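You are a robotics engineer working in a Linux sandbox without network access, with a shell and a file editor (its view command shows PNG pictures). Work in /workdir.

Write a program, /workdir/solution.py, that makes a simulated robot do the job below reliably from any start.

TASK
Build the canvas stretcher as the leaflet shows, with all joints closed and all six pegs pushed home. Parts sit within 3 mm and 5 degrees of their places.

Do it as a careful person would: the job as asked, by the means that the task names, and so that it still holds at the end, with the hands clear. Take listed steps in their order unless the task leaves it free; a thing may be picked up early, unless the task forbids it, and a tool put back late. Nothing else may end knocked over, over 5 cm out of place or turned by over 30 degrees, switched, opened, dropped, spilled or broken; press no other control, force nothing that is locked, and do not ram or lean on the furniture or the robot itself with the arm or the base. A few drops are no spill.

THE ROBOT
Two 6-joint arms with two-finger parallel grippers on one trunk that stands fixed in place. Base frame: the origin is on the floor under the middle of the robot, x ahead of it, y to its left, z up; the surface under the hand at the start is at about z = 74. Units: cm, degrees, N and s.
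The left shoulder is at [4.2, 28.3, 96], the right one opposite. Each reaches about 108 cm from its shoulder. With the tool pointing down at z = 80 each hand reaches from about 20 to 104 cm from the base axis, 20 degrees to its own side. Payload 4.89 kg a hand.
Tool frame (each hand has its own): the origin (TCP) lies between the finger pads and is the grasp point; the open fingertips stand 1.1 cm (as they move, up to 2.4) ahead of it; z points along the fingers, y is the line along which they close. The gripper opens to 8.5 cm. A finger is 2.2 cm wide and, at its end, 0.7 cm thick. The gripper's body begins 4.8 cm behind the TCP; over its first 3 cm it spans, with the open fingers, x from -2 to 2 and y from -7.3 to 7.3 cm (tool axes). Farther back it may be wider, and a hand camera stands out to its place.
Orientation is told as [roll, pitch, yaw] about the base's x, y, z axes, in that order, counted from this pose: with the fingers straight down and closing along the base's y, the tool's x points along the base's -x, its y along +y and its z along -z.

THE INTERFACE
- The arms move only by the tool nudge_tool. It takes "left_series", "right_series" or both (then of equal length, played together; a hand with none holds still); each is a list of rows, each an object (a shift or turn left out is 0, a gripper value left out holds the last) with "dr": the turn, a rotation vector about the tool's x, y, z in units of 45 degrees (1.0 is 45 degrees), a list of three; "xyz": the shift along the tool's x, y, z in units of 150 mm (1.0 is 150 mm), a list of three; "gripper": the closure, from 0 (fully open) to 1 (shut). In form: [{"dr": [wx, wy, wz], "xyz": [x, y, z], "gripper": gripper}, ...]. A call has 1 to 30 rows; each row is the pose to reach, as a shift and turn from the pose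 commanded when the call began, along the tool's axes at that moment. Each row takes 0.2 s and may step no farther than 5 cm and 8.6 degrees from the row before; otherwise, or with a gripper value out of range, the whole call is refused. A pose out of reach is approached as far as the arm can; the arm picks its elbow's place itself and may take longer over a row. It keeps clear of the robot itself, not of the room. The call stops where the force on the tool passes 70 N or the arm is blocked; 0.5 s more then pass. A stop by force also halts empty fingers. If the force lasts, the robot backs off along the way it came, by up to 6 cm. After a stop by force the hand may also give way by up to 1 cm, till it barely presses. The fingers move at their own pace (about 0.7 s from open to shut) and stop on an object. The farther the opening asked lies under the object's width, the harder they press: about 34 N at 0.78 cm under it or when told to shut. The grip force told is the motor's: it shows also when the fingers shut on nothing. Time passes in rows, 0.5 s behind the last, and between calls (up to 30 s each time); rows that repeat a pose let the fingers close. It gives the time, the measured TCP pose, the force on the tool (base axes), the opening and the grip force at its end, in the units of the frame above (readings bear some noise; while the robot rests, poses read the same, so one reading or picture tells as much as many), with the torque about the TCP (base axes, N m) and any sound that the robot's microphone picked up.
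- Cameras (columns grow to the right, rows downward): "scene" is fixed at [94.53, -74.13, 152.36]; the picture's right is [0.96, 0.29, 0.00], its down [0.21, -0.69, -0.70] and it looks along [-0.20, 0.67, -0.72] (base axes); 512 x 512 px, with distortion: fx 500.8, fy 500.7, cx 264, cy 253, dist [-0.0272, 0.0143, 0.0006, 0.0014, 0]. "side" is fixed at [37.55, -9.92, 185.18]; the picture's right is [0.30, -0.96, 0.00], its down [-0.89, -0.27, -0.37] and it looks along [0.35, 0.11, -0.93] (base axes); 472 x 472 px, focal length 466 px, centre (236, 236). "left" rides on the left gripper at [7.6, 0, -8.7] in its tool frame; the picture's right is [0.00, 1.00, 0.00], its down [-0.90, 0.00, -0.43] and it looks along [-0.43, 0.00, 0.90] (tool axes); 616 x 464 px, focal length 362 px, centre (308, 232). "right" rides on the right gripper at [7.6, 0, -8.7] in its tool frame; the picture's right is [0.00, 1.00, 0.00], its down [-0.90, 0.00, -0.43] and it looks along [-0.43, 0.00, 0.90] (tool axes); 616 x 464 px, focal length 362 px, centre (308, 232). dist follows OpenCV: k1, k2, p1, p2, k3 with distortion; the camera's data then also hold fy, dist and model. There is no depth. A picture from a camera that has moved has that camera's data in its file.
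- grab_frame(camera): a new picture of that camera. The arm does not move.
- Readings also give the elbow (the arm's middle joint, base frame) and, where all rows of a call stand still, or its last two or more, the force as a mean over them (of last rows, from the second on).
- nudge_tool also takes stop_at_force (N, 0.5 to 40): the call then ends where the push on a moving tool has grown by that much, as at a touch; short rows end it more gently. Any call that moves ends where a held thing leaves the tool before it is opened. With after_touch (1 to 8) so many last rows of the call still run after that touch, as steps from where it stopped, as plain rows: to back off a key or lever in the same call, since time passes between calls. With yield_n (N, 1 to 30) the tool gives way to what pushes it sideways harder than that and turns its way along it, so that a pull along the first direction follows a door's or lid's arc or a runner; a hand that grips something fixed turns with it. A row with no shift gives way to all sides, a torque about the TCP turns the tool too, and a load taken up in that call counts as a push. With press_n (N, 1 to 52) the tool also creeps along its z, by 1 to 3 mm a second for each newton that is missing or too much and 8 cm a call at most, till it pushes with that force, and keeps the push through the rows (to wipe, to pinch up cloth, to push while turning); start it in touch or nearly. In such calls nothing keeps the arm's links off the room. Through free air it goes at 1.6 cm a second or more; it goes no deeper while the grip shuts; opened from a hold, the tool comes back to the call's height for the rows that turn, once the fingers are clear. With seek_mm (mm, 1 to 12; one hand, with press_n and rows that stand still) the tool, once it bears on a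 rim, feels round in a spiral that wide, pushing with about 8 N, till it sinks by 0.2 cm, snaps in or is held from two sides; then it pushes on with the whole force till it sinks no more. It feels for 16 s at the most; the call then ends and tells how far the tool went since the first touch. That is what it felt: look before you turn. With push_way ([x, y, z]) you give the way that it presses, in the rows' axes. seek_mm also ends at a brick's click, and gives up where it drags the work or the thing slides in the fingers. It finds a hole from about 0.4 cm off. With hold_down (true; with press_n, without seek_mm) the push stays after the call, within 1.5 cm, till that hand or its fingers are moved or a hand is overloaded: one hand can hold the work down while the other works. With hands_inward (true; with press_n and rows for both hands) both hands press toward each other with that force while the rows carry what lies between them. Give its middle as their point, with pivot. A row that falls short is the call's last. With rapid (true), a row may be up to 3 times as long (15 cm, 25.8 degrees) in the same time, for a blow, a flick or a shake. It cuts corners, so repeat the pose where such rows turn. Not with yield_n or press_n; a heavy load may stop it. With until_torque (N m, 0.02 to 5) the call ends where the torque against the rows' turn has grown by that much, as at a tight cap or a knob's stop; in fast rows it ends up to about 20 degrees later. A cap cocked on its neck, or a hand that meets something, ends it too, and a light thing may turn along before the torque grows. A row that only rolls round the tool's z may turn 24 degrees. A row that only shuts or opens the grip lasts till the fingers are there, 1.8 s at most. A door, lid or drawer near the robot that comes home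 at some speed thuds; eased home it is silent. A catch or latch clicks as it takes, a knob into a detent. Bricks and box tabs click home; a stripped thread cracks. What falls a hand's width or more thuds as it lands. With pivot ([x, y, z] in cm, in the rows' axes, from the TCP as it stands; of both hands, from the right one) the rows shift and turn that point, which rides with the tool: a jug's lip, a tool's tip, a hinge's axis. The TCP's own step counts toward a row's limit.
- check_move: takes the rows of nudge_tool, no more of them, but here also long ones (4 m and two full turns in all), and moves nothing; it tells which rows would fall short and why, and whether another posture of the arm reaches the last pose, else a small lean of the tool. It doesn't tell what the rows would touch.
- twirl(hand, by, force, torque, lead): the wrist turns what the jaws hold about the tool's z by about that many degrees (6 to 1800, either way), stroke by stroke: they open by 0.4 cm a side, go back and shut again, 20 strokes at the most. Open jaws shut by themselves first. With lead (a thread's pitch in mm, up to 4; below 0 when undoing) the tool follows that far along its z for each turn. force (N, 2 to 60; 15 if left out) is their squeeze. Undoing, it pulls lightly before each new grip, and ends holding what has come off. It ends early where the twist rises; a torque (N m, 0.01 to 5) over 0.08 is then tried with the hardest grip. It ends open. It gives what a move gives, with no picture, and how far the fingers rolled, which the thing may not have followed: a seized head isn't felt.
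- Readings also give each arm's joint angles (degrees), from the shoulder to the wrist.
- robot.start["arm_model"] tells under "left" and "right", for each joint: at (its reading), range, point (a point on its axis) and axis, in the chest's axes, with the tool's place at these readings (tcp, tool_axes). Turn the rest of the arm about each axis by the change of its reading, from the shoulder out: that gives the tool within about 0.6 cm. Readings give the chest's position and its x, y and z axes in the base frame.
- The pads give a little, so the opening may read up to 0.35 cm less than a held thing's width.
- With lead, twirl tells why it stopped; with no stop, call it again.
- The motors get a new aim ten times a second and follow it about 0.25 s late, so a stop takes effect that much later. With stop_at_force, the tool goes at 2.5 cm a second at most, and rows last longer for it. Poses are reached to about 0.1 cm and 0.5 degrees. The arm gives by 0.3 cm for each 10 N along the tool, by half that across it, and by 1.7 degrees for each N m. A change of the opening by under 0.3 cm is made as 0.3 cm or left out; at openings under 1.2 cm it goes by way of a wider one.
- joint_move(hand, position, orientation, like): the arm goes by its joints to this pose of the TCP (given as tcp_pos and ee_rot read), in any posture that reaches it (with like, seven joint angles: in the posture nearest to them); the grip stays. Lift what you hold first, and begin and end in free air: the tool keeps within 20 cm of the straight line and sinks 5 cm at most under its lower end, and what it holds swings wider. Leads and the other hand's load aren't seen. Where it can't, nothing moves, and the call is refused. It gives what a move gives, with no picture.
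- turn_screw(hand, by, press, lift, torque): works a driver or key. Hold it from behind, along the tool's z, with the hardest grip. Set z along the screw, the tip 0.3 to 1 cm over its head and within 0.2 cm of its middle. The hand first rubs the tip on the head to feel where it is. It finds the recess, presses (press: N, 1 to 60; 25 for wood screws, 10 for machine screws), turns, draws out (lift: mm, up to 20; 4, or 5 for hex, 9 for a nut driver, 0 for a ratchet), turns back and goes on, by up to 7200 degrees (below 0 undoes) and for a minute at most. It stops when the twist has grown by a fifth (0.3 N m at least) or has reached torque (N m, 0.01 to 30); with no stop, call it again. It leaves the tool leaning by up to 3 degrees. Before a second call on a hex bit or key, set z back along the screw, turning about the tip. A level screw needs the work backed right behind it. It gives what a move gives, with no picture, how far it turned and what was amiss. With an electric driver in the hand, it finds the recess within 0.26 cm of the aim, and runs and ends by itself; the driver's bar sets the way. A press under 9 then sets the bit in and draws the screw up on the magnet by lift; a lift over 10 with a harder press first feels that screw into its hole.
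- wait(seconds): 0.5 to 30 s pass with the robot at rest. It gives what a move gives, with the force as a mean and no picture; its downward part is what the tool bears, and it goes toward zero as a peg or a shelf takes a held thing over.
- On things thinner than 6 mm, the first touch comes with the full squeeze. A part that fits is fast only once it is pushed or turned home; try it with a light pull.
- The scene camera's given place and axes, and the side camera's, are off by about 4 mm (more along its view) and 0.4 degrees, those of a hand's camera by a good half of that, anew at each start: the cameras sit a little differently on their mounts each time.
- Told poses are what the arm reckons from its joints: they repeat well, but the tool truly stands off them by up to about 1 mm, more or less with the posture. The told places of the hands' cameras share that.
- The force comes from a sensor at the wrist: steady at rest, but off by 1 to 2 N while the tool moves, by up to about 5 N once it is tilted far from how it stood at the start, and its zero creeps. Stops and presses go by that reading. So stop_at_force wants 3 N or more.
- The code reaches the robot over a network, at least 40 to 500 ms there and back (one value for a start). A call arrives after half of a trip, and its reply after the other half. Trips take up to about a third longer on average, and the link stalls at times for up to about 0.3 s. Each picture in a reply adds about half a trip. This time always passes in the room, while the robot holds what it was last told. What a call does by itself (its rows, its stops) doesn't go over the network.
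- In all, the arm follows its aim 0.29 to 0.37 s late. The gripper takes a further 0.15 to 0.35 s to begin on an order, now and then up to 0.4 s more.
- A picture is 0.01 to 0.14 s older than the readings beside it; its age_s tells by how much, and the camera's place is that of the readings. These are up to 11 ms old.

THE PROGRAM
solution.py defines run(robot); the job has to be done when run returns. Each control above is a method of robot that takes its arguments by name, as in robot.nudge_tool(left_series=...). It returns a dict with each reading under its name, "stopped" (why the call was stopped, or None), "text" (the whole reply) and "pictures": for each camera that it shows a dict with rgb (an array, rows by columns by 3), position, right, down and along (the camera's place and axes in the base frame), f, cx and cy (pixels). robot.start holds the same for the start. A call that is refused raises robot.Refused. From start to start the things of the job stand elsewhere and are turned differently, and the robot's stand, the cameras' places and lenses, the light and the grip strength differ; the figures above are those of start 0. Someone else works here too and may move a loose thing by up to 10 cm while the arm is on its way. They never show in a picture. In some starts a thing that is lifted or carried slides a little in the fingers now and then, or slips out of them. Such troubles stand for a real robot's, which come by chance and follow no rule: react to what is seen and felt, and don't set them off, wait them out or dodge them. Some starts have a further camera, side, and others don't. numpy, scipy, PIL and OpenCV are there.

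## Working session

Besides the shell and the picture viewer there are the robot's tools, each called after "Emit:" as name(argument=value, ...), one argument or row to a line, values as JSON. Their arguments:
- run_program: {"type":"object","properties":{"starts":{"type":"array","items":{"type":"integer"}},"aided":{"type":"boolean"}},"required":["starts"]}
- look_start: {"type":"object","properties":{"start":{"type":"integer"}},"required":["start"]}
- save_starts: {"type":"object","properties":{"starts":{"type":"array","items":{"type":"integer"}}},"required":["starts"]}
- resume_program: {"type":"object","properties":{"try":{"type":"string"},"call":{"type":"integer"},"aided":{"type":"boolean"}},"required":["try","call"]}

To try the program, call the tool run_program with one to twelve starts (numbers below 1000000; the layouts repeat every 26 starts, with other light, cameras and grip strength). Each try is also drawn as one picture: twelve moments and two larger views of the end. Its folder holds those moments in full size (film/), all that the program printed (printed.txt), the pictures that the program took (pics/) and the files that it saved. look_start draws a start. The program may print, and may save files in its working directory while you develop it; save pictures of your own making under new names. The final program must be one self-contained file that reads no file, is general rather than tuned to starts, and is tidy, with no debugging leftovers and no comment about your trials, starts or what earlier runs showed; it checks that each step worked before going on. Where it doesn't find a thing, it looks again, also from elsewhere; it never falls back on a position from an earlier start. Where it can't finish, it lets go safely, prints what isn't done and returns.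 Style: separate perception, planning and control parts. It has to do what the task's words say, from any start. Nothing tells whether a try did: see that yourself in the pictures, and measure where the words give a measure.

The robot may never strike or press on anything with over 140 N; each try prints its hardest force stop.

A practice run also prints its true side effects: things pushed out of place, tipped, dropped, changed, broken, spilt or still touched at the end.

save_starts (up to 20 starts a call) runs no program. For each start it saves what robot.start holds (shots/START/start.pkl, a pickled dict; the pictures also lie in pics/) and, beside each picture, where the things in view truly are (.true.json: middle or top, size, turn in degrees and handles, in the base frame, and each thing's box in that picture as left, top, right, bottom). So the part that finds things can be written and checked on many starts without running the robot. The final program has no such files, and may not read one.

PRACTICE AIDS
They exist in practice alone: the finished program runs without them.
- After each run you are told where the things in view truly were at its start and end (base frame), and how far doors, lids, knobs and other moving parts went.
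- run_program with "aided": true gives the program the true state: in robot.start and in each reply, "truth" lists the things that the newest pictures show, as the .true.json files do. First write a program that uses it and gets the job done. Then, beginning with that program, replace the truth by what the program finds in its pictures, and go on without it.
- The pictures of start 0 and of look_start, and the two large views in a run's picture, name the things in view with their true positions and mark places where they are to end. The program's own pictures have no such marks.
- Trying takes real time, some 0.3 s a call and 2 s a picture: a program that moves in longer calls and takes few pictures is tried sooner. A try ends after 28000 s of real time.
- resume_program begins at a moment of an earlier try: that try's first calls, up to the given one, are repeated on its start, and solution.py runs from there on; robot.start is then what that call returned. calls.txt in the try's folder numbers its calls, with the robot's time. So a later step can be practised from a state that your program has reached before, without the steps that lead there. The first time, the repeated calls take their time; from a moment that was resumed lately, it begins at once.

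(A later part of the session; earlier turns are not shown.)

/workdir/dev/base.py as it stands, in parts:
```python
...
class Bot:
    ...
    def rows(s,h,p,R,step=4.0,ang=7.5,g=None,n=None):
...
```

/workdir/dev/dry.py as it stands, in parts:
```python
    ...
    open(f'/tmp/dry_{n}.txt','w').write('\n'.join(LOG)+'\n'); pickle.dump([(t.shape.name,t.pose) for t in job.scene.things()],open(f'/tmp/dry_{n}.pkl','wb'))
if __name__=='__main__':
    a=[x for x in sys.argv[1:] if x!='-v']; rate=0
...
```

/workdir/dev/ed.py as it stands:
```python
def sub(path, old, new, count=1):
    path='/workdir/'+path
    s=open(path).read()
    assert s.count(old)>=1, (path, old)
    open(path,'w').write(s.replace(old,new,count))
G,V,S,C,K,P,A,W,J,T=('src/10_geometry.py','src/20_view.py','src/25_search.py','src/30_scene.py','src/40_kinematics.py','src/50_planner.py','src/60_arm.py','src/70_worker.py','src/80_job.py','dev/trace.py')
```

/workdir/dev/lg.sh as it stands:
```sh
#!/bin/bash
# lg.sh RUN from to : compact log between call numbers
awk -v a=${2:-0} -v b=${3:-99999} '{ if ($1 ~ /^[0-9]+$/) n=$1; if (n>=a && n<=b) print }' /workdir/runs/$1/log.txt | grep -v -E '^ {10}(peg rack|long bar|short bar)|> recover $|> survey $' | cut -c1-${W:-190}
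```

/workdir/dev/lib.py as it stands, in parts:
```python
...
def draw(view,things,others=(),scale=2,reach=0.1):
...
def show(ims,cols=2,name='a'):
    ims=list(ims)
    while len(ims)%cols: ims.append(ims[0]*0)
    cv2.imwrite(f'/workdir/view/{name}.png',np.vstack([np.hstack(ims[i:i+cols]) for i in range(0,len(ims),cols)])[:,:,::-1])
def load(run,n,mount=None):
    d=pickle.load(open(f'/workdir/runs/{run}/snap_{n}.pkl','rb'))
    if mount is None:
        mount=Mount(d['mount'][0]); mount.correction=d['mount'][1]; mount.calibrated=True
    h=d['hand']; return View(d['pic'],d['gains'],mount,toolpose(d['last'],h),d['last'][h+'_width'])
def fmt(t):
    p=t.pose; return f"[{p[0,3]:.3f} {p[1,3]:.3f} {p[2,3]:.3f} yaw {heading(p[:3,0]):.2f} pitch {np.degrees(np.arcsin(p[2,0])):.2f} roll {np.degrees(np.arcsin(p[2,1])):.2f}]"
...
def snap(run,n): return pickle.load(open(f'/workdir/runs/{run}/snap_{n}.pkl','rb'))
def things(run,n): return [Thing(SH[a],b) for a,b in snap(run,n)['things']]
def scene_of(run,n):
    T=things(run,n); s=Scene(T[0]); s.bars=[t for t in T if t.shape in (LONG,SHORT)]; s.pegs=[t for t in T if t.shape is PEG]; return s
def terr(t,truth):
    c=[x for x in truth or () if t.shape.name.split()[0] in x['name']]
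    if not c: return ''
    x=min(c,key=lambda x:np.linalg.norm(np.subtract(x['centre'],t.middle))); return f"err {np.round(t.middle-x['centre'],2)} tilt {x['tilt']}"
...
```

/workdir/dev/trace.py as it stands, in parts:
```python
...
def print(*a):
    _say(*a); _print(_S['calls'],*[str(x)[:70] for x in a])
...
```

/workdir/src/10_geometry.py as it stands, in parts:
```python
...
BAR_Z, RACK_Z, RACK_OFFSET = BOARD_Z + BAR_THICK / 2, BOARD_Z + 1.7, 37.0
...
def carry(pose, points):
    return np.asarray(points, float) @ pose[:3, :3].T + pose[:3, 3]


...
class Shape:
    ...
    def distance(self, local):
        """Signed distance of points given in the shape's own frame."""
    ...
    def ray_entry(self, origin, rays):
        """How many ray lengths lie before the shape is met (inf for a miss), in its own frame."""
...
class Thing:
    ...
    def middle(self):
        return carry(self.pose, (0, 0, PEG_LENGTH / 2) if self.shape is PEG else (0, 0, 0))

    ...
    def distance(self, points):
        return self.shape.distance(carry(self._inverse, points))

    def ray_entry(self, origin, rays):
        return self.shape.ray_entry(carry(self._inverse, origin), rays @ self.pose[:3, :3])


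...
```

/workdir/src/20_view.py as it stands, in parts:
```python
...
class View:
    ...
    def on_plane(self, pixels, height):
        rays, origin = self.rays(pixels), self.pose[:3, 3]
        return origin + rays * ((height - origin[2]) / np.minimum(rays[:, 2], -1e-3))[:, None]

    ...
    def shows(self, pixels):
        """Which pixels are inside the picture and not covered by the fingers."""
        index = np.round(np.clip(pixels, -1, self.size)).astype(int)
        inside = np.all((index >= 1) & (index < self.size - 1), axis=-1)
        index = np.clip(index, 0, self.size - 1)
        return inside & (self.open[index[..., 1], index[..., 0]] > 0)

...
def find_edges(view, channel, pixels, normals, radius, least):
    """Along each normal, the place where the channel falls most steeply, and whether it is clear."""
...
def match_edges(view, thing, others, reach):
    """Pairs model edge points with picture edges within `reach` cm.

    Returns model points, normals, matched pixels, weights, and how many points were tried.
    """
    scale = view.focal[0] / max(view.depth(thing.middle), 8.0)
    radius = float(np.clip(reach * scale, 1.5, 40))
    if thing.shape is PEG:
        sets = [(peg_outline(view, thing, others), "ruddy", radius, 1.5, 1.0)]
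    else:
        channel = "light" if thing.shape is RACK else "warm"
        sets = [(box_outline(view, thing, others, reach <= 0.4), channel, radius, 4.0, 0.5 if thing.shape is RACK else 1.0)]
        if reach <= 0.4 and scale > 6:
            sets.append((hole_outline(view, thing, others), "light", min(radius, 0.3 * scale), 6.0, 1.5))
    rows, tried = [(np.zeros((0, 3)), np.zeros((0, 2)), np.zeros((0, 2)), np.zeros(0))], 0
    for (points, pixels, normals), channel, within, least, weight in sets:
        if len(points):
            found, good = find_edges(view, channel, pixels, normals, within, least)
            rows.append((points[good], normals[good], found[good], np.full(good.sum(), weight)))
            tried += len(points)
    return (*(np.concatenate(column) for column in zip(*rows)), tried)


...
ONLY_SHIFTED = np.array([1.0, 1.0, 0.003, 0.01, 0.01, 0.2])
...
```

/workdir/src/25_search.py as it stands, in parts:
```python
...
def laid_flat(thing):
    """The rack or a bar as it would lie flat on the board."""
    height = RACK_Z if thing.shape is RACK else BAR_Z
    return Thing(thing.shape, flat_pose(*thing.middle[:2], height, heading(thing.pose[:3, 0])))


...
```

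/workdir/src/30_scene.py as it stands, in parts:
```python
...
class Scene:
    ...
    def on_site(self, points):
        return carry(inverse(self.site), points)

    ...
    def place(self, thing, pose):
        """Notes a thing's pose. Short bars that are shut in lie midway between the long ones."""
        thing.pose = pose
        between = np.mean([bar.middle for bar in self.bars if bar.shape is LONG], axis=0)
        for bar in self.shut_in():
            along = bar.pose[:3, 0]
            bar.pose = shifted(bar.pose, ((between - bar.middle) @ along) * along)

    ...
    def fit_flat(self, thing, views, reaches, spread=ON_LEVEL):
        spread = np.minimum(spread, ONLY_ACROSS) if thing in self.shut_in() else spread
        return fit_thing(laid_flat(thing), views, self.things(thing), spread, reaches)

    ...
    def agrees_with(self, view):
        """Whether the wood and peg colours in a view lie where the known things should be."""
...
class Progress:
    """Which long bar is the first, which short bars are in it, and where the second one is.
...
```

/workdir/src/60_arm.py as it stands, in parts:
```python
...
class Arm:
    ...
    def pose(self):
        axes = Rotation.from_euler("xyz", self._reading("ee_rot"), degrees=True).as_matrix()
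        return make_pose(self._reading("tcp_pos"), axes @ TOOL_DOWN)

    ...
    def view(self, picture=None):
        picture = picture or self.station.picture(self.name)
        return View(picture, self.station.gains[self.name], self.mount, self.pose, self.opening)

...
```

```bash
cd /workdir/dev; W=150 ./lg.sh 024_start19 503 | grep -v -E "· right|press|held peg" | head -70; cat > /tmp/t.py <<'E'
from lib import *
run='024_start19'; ims=[]
for n in [50,73,85,28]:
    v=load(run,n); T=things(run,n); ims.append(draw(v,T,scale=1))
show(ims,2)
E
PYTHONPATH=.:$PYTHONPATH python /tmp/t.py
```

```text
 503 < survey #128 
          [ 89.  -35.5  76.4]/0 [ 83.1 -35.5  76.4]/0 [ 95.1 -40.5  76.4]/0 [ 95.1 -35.5  76.4]/0 [ 89.  -40.6  76.4]/0 [ 83.  -40.5  76.4]/0
 503 > join_short -1
 517   < take #129 right w 3.39 open 5.4 cost 2.7 at [ 75.56 -21.68  77.76] yaw -269 lean 15 F [-0.7 -0.1  2.5]
 518 Looking again: a long bar is not seen where it should be
 518 > recover w 3.39 
 543 < survey #140 
          [ 83.1 -35.5  76.4]/0 [ 89.  -35.5  76.4]/0 [ 95.1 -40.5  76.4]/0 [ 95.  -35.5  76.4]/0 [ 89.  -40.6  76.4]/0 [ 83.  -40.6  76.4]/0
 543 > join_short -1
 557   < take #141 right w 3.39 open 5.4 cost 1.4 at [ 75.59 -22.48  77.49] yaw -269 lean 0 F [-0.4  0.2 -0.2]
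 558 Looking again: a long bar is not seen where it should be
 558 > recover w 3.39 
 583 < survey #152 
          [ 83.1 -35.5  76.4]/0 [ 89.  -35.5  76.4]/0 [ 95.1 -40.5  76.4]/0 [ 95.1 -35.5  76.4]/0 [ 89.  -40.6  76.4]/0 [ 83.1 -40.5  76.4]/0
 583 > join_short -1
 594   < take #153 right w 3.39 open 5.4 cost 1.4 at [ 75.57 -23.42  77.49] yaw -269 lean 0 F [-0.8 -0.3  0.4]
 597   < line_up #155 [ 0.026 -0.022  0.     0.     0.     0.097]
 604 < join_short #156 A [-0.10 1.76 75.80 yaw 0.48] rack [89.02 -38.04 76.60 yaw -0.03] gaps {-1: 0.01, 0: -0.004, 1: 0.239} tips [0.21, 0.28, -0.08]
 604 > bring long bar[88.92 2.42 75.80 yaw -0.11]
 606   < inspect #157 right long bar [88.98 2.43 75.80 yaw -0.15] err [0.08 0.03 0.  ] tilt 0
 612   < take #157 right w 3.39 open 5.4 cost 2.4 at [84.49  2.47 77.45] yaw -0 lean 0 F [-0.4  0.1  0.4]
 617   < put_down #157 [88.72 -6.53 75.80 yaw 0.44]
 617 > join_second 
 622   < review #159 A [-0.10 1.79 75.80 yaw 0.31] rack [89.01 -38.09 76.60 yaw 0.20] gaps {-1: 0.014, 0: 0.007, 1: 0.196} tips [0.3, 0.31, -0.01] B [
 622   > swing_short 0 -0.324
 634     < take #159 right w 3.39 open 5.4 cost 1.0 at [ 88.95 -16.04  77.41] yaw -91 lean 0 F [-0.4 -0.1  0. ]
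 637 > join_second 
 642   < review #161 A [-0.04 1.79 75.80 yaw 0.33] rack [89.05 -38.07 76.60 yaw 0.22] gaps {-1: 0.026, 0: 0.042, 1: 0.217} tips [0.2, -0.12, -0.13] B 
 642   > swing_short -1 -0.337
 651     < take #161 right w 3.39 open 5.4 cost 1.0 at [ 75.75 -16.11  77.55] yaw -90 lean 0 F [-0.7 -0.5  0.6]
 654 > join_second 
 659   < review #163 A [-0.10 1.79 75.80 yaw 0.39] rack [89.03 -38.06 76.60 yaw 0.24] gaps {-1: -0.013, 0: 0.011, 1: 0.157} tips [0.01, -0.0, -0.03] B
 666   < take #163 right w 3.39 open 5.4 cost 4.9 at [93.09 -6.62 77.69] yaw 1 lean 15 F [-0.3 -1.6  0.5]
 671   < line_up #166 [ 0.024 -0.014  0.     0.     0.    -0.193]
 681   < review #168 A [-0.11 1.79 75.80 yaw 0.25] rack [89.04 -38.06 76.60 yaw 0.29] gaps {-1: -0.015, 0: -0.013, 1: -0.02} tips [-0.02, -0.06, -0.06
 681 > set_peg long bar[ 88.896 -31.774  76.7  ]
 683   < inspect #169 right peg [[ 89.01 -35.53  76.4 ] axis [0. 0. 1.]] err [ 0.01 -0.03 -0.  ] tilt 0
 689   < take #169 right w 1.41 open 3.0 cost 3.1 at [ 89.02 -35.49  79.26] yaw -105 lean 0 F [-0.4 -0.7  0.7]
 709 > set_peg long bar[ 75.612 -31.907  76.7  ]
 712   < inspect #171 right peg [[ 83.05 -35.52  76.4 ] axis [0. 0. 1.]] err [ 0.05 -0.02 -0.  ] tilt 0
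 722   < take #171 right w 1.34 open 3.0 cost 3.1 at [ 83.11 -35.52  79.22] yaw -105 lean 0 F [-0.5 -0.2  0.6]
 742 > set_peg long bar[102.236 -31.604  76.7  ]
 744   < inspect #173 right peg [[ 95.11 -35.48  76.4 ] axis [0. 0. 1.]] err [ 0.01  0.02 -0.  ] tilt 0
 752   < take #173 right w 1.41 open 3.0 cost 5.5 at [ 94.78 -35.86  79.51] yaw -135 lean 24 F [-0.8 -0.7  0.8]
 772 > set_peg long bar[ 88.668 -11.33   76.7  ]
 775   < inspect #175 right peg [[ 88.98 -40.61  76.4 ] axis [0. 0. 1.]] err [-0.02 -0.01 -0.  ] tilt 0
 787   < take #175 right w 1.41 open 3.0 cost 3.1 at [ 88.97 -40.65  79.28] yaw -135 lean 0 F [-0.3  0.   0.3]
 807 > set_peg long bar[ 75.363 -11.315  76.7  ]
 810   < inspect #177 right peg [[ 83.06 -40.54  76.4 ] axis [0. 0. 1.]] err [-0.04 -0.04 -0.  ] tilt 0
 818   < take #177 right w 1.41 open 3.0 cost 3.1 at [ 83.06 -40.54  79.24] yaw -135 lean 0 F [-0.6 -0.4  0.7]
 838 > set_peg long bar[102.041 -11.04   76.7  ]
 840   < inspect #179 right peg [[ 95.16 -40.52  76.4 ] axis [0. 0. 1.]] err [ 0.06 -0.02 -0.  ] tilt 0
 844   < take #179 right w 1.34 open 3.0 cost 6.8 at [ 94.44 -40.88  79.43] yaw -150 lean 36 F [-0.4 -1.7  0.7]
 847 Looking again: a long bar is not seen where it should be
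 847 > recover w 1.34 
 854   < put_down #180 [95.16 -40.52 75.00 yaw -0.00]
 877 < survey #190 
          [ 95.2 -40.5  76.4]/0 [ 88.8 -11.2  76.5]/0 [ 75.4 -11.3  76.5]/0 [ 75.7 -32.   76.5]/0 [102.5 -31.8  76.5]/0 [ 89.1 -31.9  76.5]/0
 877 > set_peg long bar[102.127 -11.067  76.7  ]
 879   < inspect #191 right peg [[ 95.11 -40.46  76.4 ] axis [-0.  0.  1.]] err [ 0.01 -0.06 -0.  ] tilt 0
 891   < take #191 right w 1.34 open 3.0 cost 5.5 at [ 94.65 -40.48  79.54] yaw 0 lean 24 F [ 0.2 -1.3  0.3]
 914 < review #194 A [-0.01 1.73 75.80 yaw 0.34] rack [89.10 -38.05 76.60 yaw 0.01] gaps {-1: -0.045, 0: 0.025, 1: 0.116} tips [-0.13, -0.15, -0.17] B
 914 The stretcher is built: all joints are closed and all six pegs are home.
 936 < survey #204 
          [ 88.9 -11.1  76.5]/0 [102.2 -11.   76.5]/0 [ 75.5 -11.3  76.5]/0 [ 89.1 -31.9  76.5]/0 [102.5 -31.8  76.5]/0 [ 75.7 -32.   76.5]/0
 936 A [-0.00 1.76 75.80 yaw 0.29] rack [89.09 -38.05 76.60 yaw 0.06] gaps {0: 0.013, -1: -0.064, 1: 0.081} tips [-0.13, -0.13, -0.14] B [[-0.11, -0.1
 937 real time 1609 pictures 204 {'pic': 91, 'move': 1220} cpu 133 MB 209
```

View /workdir/view/a.png

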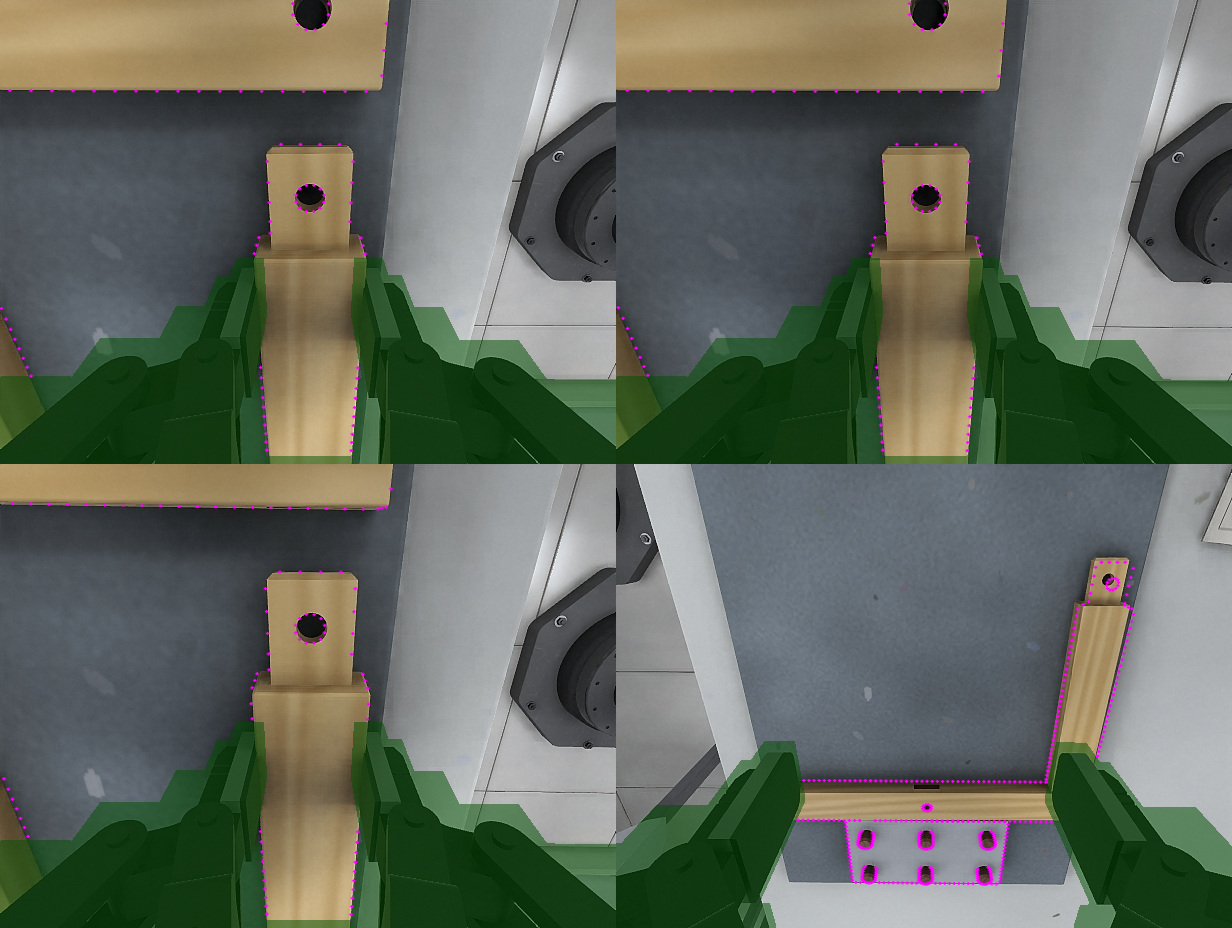

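```bash
cd /workdir/dev; cat > /tmp/t.py <<'E'
from lib import *
import re
def lineups(run):
    f=f'../runs/{run}/log.txt'
    import os
    if not os.path.exists(f): f=f'../runs/{run}/printed.txt'
    return [int(x) for x in re.findall(r'< line_up #(\d+)',open(f).read())]
def go(run,ns):
    o=[]
    for n in ns:
        v=load(run,n); sc=scene_of(run,n); held=min(sc.bars,key=lambda b:b.distance(carry(v.tool,[(0,0,1.5)]))[0])
        part=min((b for b in sc.bars if b.shape is not held.shape),key=lambda b:b.distance(carry(v.tool,[(5,0,1.5)]))[0])
        r=[sc.fit_flat(t,[v],(0.3,0.15,0.1),ONLY_SHIFTED*(1,1,1,1,1,0.5)) for t in (held,part)]
        o.append(f"{held.shape.name[0]}{n}:{r[0][1]:.2f}/{r[0][2]} {r[1][1]:.2f}/{r[1][2]}")
    print(run,' | '.join(o))
go('024_start19',[50,73,85,130,142,154,155])
for s in (4,9,10,11,12,14,15,21): go(f'018_start{s}',lineups(f'018_start{s}'))
E
PYTHONPATH=.:$PYTHONPATH python /tmp/t.py; sed -n '/^def fit_thing/,$p' ../src/20_view.py | tail -42
cat > /tmp/e.py <<'E'
from ed import *
sub(V,'''        if len(points):
            found, good = find_edges(view, channel, pixels, normals, within, least)
            rows.append((points[good], normals[good], found[good], np.full(good.sum(), weight)))
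            tried += len(points)
''','''        if len(points):
            found, good = find_edges(view, channel, pixels, normals, within, least)
            rows.append((points[good], normals[good], found[good], np.full(good.sum(), weight)))
            tried += np.sum(good | (view.shows(pixels + 4 * normals) & view.shows(pixels - 4 * normals)))
''')
E
PYTHONPATH=.:$PYTHONPATH python /tmp/e.py;PYTHONPATH=.:$PYTHONPATH python /tmp/t.py
```

```text
024_start19 s50:0.49/20 1.00/29 | s73:0.46/19 1.00/29 | s85:0.64/25 0.00/0 | s130:0.94/29 0.00/0 | s142:0.69/29 0.00/0 | s154:0.60/24 1.00/29 | s155:0.57/23 1.00/33
018_start4 s55:0.70/21 0.84/38 | s65:0.77/23 1.00/39 | s71:0.71/22 1.00/51 | l81:0.84/42 1.00/25
018_start9 s54:0.97/31 0.97/32 | s65:0.94/31 0.80/37 | s72:0.97/31 0.94/32 | l86:0.96/48 1.00/24
018_start10 s48:0.94/30 1.00/32 | s76:0.91/29 1.00/43 | s84:0.94/29 1.00/35 | l123:0.98/45 1.00/22
018_start11 s92:0.83/25 1.00/34 | s102:0.87/26 1.00/45 | s109:0.87/26 0.97/34 | l121:0.81/39 1.00/24
018_start12 s76:0.73/22 1.00/51 | s86:0.81/22 0.84/56 | s93:0.75/21 1.00/51 | l114:0.84/41 1.00/24
018_start14 s53:0.81/34 1.00/35 | s64:0.80/33 1.00/42 | s70:0.78/32 1.00/35 | l78:0.90/52 1.00/23
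018_start15 s55:0.97/32 1.00/34 | s64:0.94/31 1.00/39 | s69:0.91/31 1.00/32 | l76:0.98/50 1.00/24
018_start21 s61:0.97/31 1.00/36 | s74:0.85/28 1.00/38 | s82:0.94/29 1.00/33 | l94:1.00/48 1.00/24
        tried = sum(match[4] for _, _, match in matches)
        weights = np.concatenate([match[3] for _, _, match in matches])
        if len(weights) < 6:
            return group[0], 0.0, 0

        def residuals(values):
            pose = start @ from_twist(values)
            return np.concatenate([np.sum((view.project(carry(pose @ place, points)) - found) * normals, axis=1)
                                   for view, place, (points, normals, found, _, _) in matches])

        twist = robust_solve(residuals, weights, twist, np.asarray(spread, float), 0.25)
        hits = int(np.sum(np.abs(residuals(twist)) < 1.0))
    return Thing(thing.shape, start @ from_twist(twist)), hits / max(tried, 1), hits


def calibrate_mount(mount, views, target, others):
    """Finds a hand camera's true place from views of one thing that lies flat, under many wrist turns.

    Returns the refitted thing and the middle view's share of edge points that fit.
    """
    start, values = target.pose, np.zeros(12)
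    spread = np.r_[[0.2] * 3, [0.3] * 3, 2.0, 2.0, 0.05, 0.05, 0.05, 10.0]
    others = [o for o in others if o is not target]
    shares = [0.0]
    for reach in (1.2, 0.8, 0.6, 0.4, 0.2, 0.1, 0.1):
        mount.correction = from_twist(values[:6])
        target = Thing(target.shape, start @ from_twist(values[6:]))
        matches = [(view, match_edges(view, target, others, reach)) for view in views]
        matches = [(view, match) for view, match in matches if match[4] >= 20]
        if len(matches) < 3 or sum(len(match[3]) for _, match in matches) < 60:
            return target, 0.0

        def errors(v):
            correction, pose = from_twist(v[:6]), start @ from_twist(v[6:])
            return [np.sum((view.project(carry(pose, points), view.told @ correction) - found) * normals, axis=1)
                    for view, (points, normals, found, _, _) in matches]

        weights = np.concatenate([match[3] for _, match in matches])
        values = robust_solve(lambda v: np.concatenate(errors(v)), weights, values, spread, 0.3)
        shares = [np.sum(np.abs(e) < 1.5) / match[4] for e, (_, match) in zip(errors(values), matches)]
    mount.correction = from_twist(values[:6])
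    return Thing(target.shape, start @ from_twist(values[6:])), float(np.median(shares))
024_start19 s50:0.67/20 1.00/29 | s73:0.66/19 1.00/29 | s85:1.00/25 0.00/0 | s130:0.97/29 0.00/0 | s142:1.00/29 0.00/0 | s154:1.00/24 1.00/29 | s155:1.00/23 1.00/33
018_start4 s55:1.00/21 1.00/38 | s65:1.00/23 1.00/39 | s71:1.00/22 1.00/51 | l81:1.00/42 1.00/25
018_start9 s54:1.00/31 0.97/32 | s65:1.00/31 0.86/37 | s72:1.00/31 0.94/32 | l86:1.00/48 1.00/24
018_start10 s48:1.00/30 1.00/32 | s76:0.97/29 1.00/43 | s84:1.00/29 1.00/35 | l123:1.00/45 1.00/22
018_start11 s92:1.00/25 1.00/34 | s102:1.00/26 1.00/45 | s109:1.00/26 1.00/34 | l121:1.00/39 1.00/24
018_start12 s76:1.00/22 1.00/51 | s86:1.00/22 1.00/56 | s93:1.00/21 1.00/51 | l114:1.00/41 1.00/24
018_start14 s53:0.94/34 1.00/35 | s64:1.00/33 1.00/42 | s70:1.00/32 1.00/35 | l78:1.00/52 1.00/23
018_start15 s55:1.00/32 1.00/34 | s64:0.97/31 1.00/39 | s69:0.97/31 1.00/32 | l76:1.00/50 1.00/24
018_start21 s61:1.00/31 1.00/36 | s74:0.93/28 1.00/38 | s82:1.00/29 1.00/33 | l94:1.00/48 1.00/24
```

```bash
cd /workdir/dev; cat > /tmp/t.py <<'E'
from lib import *
ims=[]
for run,ns in (('024_start19',(27,28)),('018_start10',(56,57))):
    V=[load(run,n) for n in ns]; sc=scene_of(run,ns[1]); st=Progress(sc); bars=[st.first,*st.shorts.values()]
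    print(run,[fmt(b) for b in bars])
    for reaches,ts in (((0.8, 0.4, 0.2, 0.1),[sc.rack]+bars),((0.2,0.1),bars)):
        for t in ts:
            f,share,hits=sc.fit_flat(t,V,reaches); sc.place(t,laid_flat(f).pose); print('  ',t.shape.name,fmt(t),round(share,2),hits,terr(t,snap(run,ns[1])['truth']))
    print([sc.agrees_with(v) for v in V]); ims+=[draw(v,sc.things(),scale=1) for v in V]
    print([(t['name'][:5],t['centre']) for n in ns for t in snap(run,n)['truth'] if 'bar' in t['name']],[b.middle.round(1) for b in sc.bars])
v=load('024_start19',180); ims+=[draw(v,things('024_start19',180),scale=1)]
show(ims,2)
E
PYTHONPATH=.:$PYTHONPATH python /tmp/t.py
```

```text
024_start19 ['[89.047 -31.783 75.800 yaw 0.10 pitch 0.00 roll 0.00]', '[102.331 -21.461 75.800 yaw -89.92 pitch 0.00 roll -0.00]']
   peg rack [89.029 -38.036 76.600 yaw 0.16 pitch 0.00 roll 0.00] 0.95 94 err [ 0.03 -2.54  0.2 ] tilt 0
   long bar [89.016 -31.716 75.800 yaw 0.42 pitch 0.00 roll 0.00] 1.0 214 err [ 0.02 -0.02  0.  ] tilt 0
   short bar [102.101 -21.148 75.800 yaw -89.03 pitch 0.00 roll 0.00] 1.0 71 err [ 0.   -0.05  0.  ] tilt 0
   long bar [89.016 -31.716 75.800 yaw 0.42 pitch 0.00 roll 0.00] 1.0 214 err [ 0.02 -0.02  0.  ] tilt 0
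   short bar [102.101 -21.148 75.800 yaw -89.03 pitch 0.00 roll 0.00] 1.0 71 err [ 0.   -0.05  0.  ] tilt 0
[False, True]
[('long ', [89.0, -31.7, 75.8]), ('short', [79.0, 29.0, 75.8]), ('short', [90.9, 32.1, 75.8]), ('short', [102.1, -21.1, 75.8]), ('long ', [88.9, 2.4, 75.8]), ('long ', [89.0, -31.7, 75.8]), ('short', [79.0, 29.0, 75.8]), ('short', [90.9, 32.1, 75.8]), ('short', [102.1, -21.1, 75.8]), ('long ', [88.9, 2.4, 75.8])] [array([88.9,  2.4, 75.8]), array([ 89. , -31.7,  75.8]), array([102.1, -21.1,  75.8]), array([78.9, 29.1, 75.8]), array([90.9, 32.1, 75.8])]
018_start10 ['[37.076 -74.943 75.800 yaw -45.00 pitch -0.00 roll -0.00]', '[53.727 -76.993 75.800 yaw -134.42 pitch 0.00 roll 0.00]']
   peg rack [32.843 -79.300 76.600 yaw -45.53 pitch 0.00 roll 0.00] 0.89 79 err [-1.66 -1.6   0.2 ] tilt 0
   long bar [37.151 -74.972 75.800 yaw -44.96 pitch 0.00 roll 0.00] 0.99 211 err [-0.05 -0.07  0.  ] tilt 0
   short bar [53.742 -76.985 75.800 yaw -134.35 pitch 0.00 roll 0.00] 0.69 48 err [-2.06 -2.08  0.  ] tilt 0
   long bar [37.152 -74.972 75.800 yaw -44.96 pitch 0.00 roll 0.00] 0.99 211 err [-0.05 -0.07  0.  ] tilt 0
   short bar [53.741 -76.984 75.800 yaw -134.36 pitch 0.00 roll 0.00] 0.69 48 err [-2.06 -2.08  0.  ] tilt 0
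[True, False]
[('long ', [37.2, -74.9, 75.8]), ('short', [78.7, -20.3, 75.8]), ('short', [55.8, -74.9, 75.8]), ('short', [88.8, -35.7, 75.8]), ('long ', [61.3, -50.8, 75.8]), ('long ', [37.2, -74.9, 75.8]), ('short', [78.7, -20.3, 75.8]), ('short', [55.8, -74.9, 75.8]), ('short', [88.8, -35.7, 75.8]), ('long ', [61.3, -50.8, 75.8])] [array([ 61.3, -50.7,  75.8]), array([ 37.2, -75. ,  75.8]), array([ 78.7, -20.4,  75.8]), array([ 88.8, -35.9,  75.8]), array([ 53.7, -77. ,  75.8])]
```

View /workdir/view/a.png

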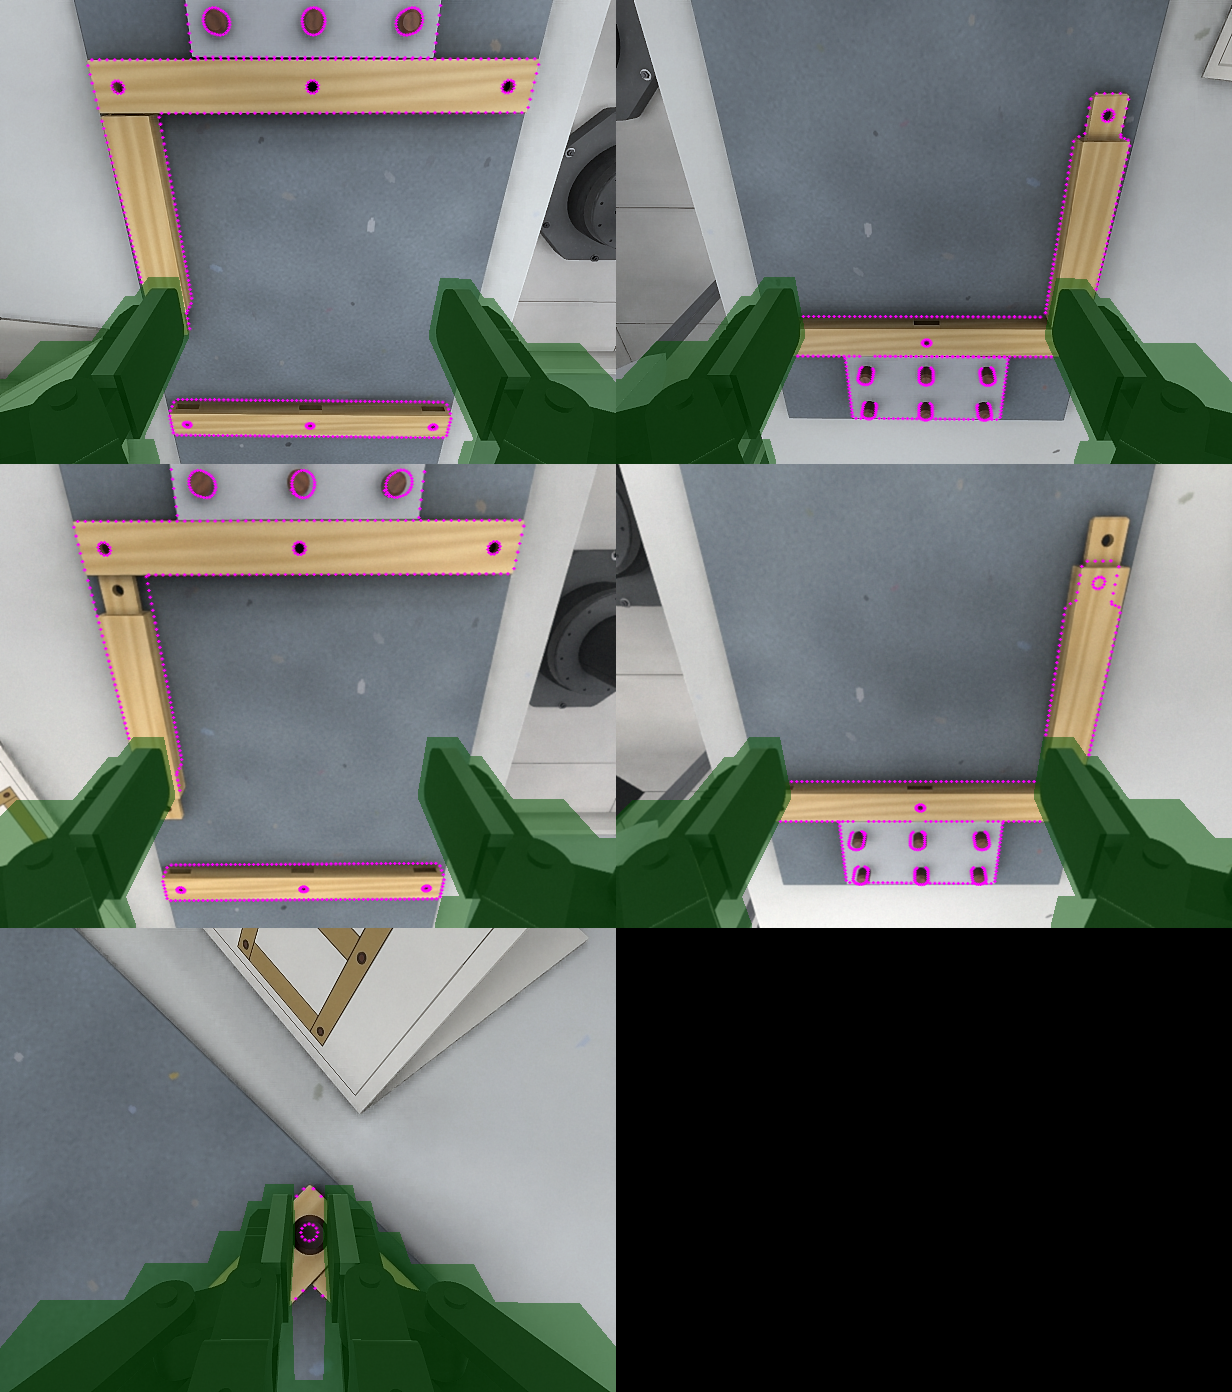

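```bash
cd /workdir/dev; cat > /tmp/t.py <<'E'
from lib import *
import inspect as I
def why(self,view):
        step = 4
        pixels = np.stack(np.meshgrid(*(np.arange(2, size - 2, step) for size in view.size)), -1)
        origin, rays = view.pose[:3, 3], view.rays(pixels)
        spots = self.on_site(view.on_plane(pixels, BAR_Z)).reshape(*pixels.shape[:2], 3)
        depth = view.depth(view.on_plane(pixels, BAR_Z)).reshape(pixels.shape[:2])
        watched = (view.shows(pixels) & (np.abs(spots[..., 0]) < 19) & (np.abs(spots[..., 1] - 32) < 50)
                   & (depth < 45))
        area = (step * depth / view.focal[0]) ** 2
        slack = int(np.ceil(0.5 / np.sqrt(np.median(area[watched]))))
        things = self.things()
        entries = np.array([thing.ray_entry(origin, rays) for thing in things]).reshape(-1, *depth.shape)
        front = np.where(np.isfinite(entries.min(0)), entries.argmin(0), -1)
        for name,mask, group, limit in (('wood',view.wood, self.bars, 5.0), ('brown',view.brown, self.pegs, 0.6)):
            seen = mask[pixels[..., 1], pixels[..., 0]] & watched
            expected = np.isin(front, [things.index(thing) for thing in group])
            extra = seen & ~ndimage.binary_dilation(expected, np.ones((3, 3)), slack)
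            lacking = watched & ~ndimage.binary_dilation(seen, np.ones((3, 3)), slack) & expected
            for k,wrong, most in (('extra',extra, limit), ('lack',lacking, 2 * limit)):
                labels, count = ndimage.label(wrong)
                if count:
                    a=ndimage.sum(area, labels, range(1, count + 1)); i=a.argmax()
                    print(name,k,round(a[i],2),most,pixels[labels==i+1].mean(0),(labels==i+1).sum())
if __name__=='__main__':
  run='024_start19'; ns=(27,28)
  V=[load(run,n) for n in ns]; sc=scene_of(run,ns[1]); st=Progress(sc); bars=[st.first,*st.shorts.values()]
  for t in [sc.rack]+bars:
    f,share,hits=sc.fit_flat(t,V,(0.8, 0.4, 0.2, 0.1)); sc.place(t,laid_flat(f).pose)
  why(sc,V[0]); v=V[0]; im=np.clip(v.rgb,0,255).astype(np.uint8); im2=im.copy(); im2[v.brown]=(255,0,0)
  show([cv2.resize(x[:260],None,fx=1.5,fy=1.5) for x in (im,im2)],1)
E
cp /tmp/t.py why.py; PYTHONPATH=.:$PYTHONPATH python /tmp/t.py
```

```text
brown extra 1.05 0.6 [344.  58.] 14
```

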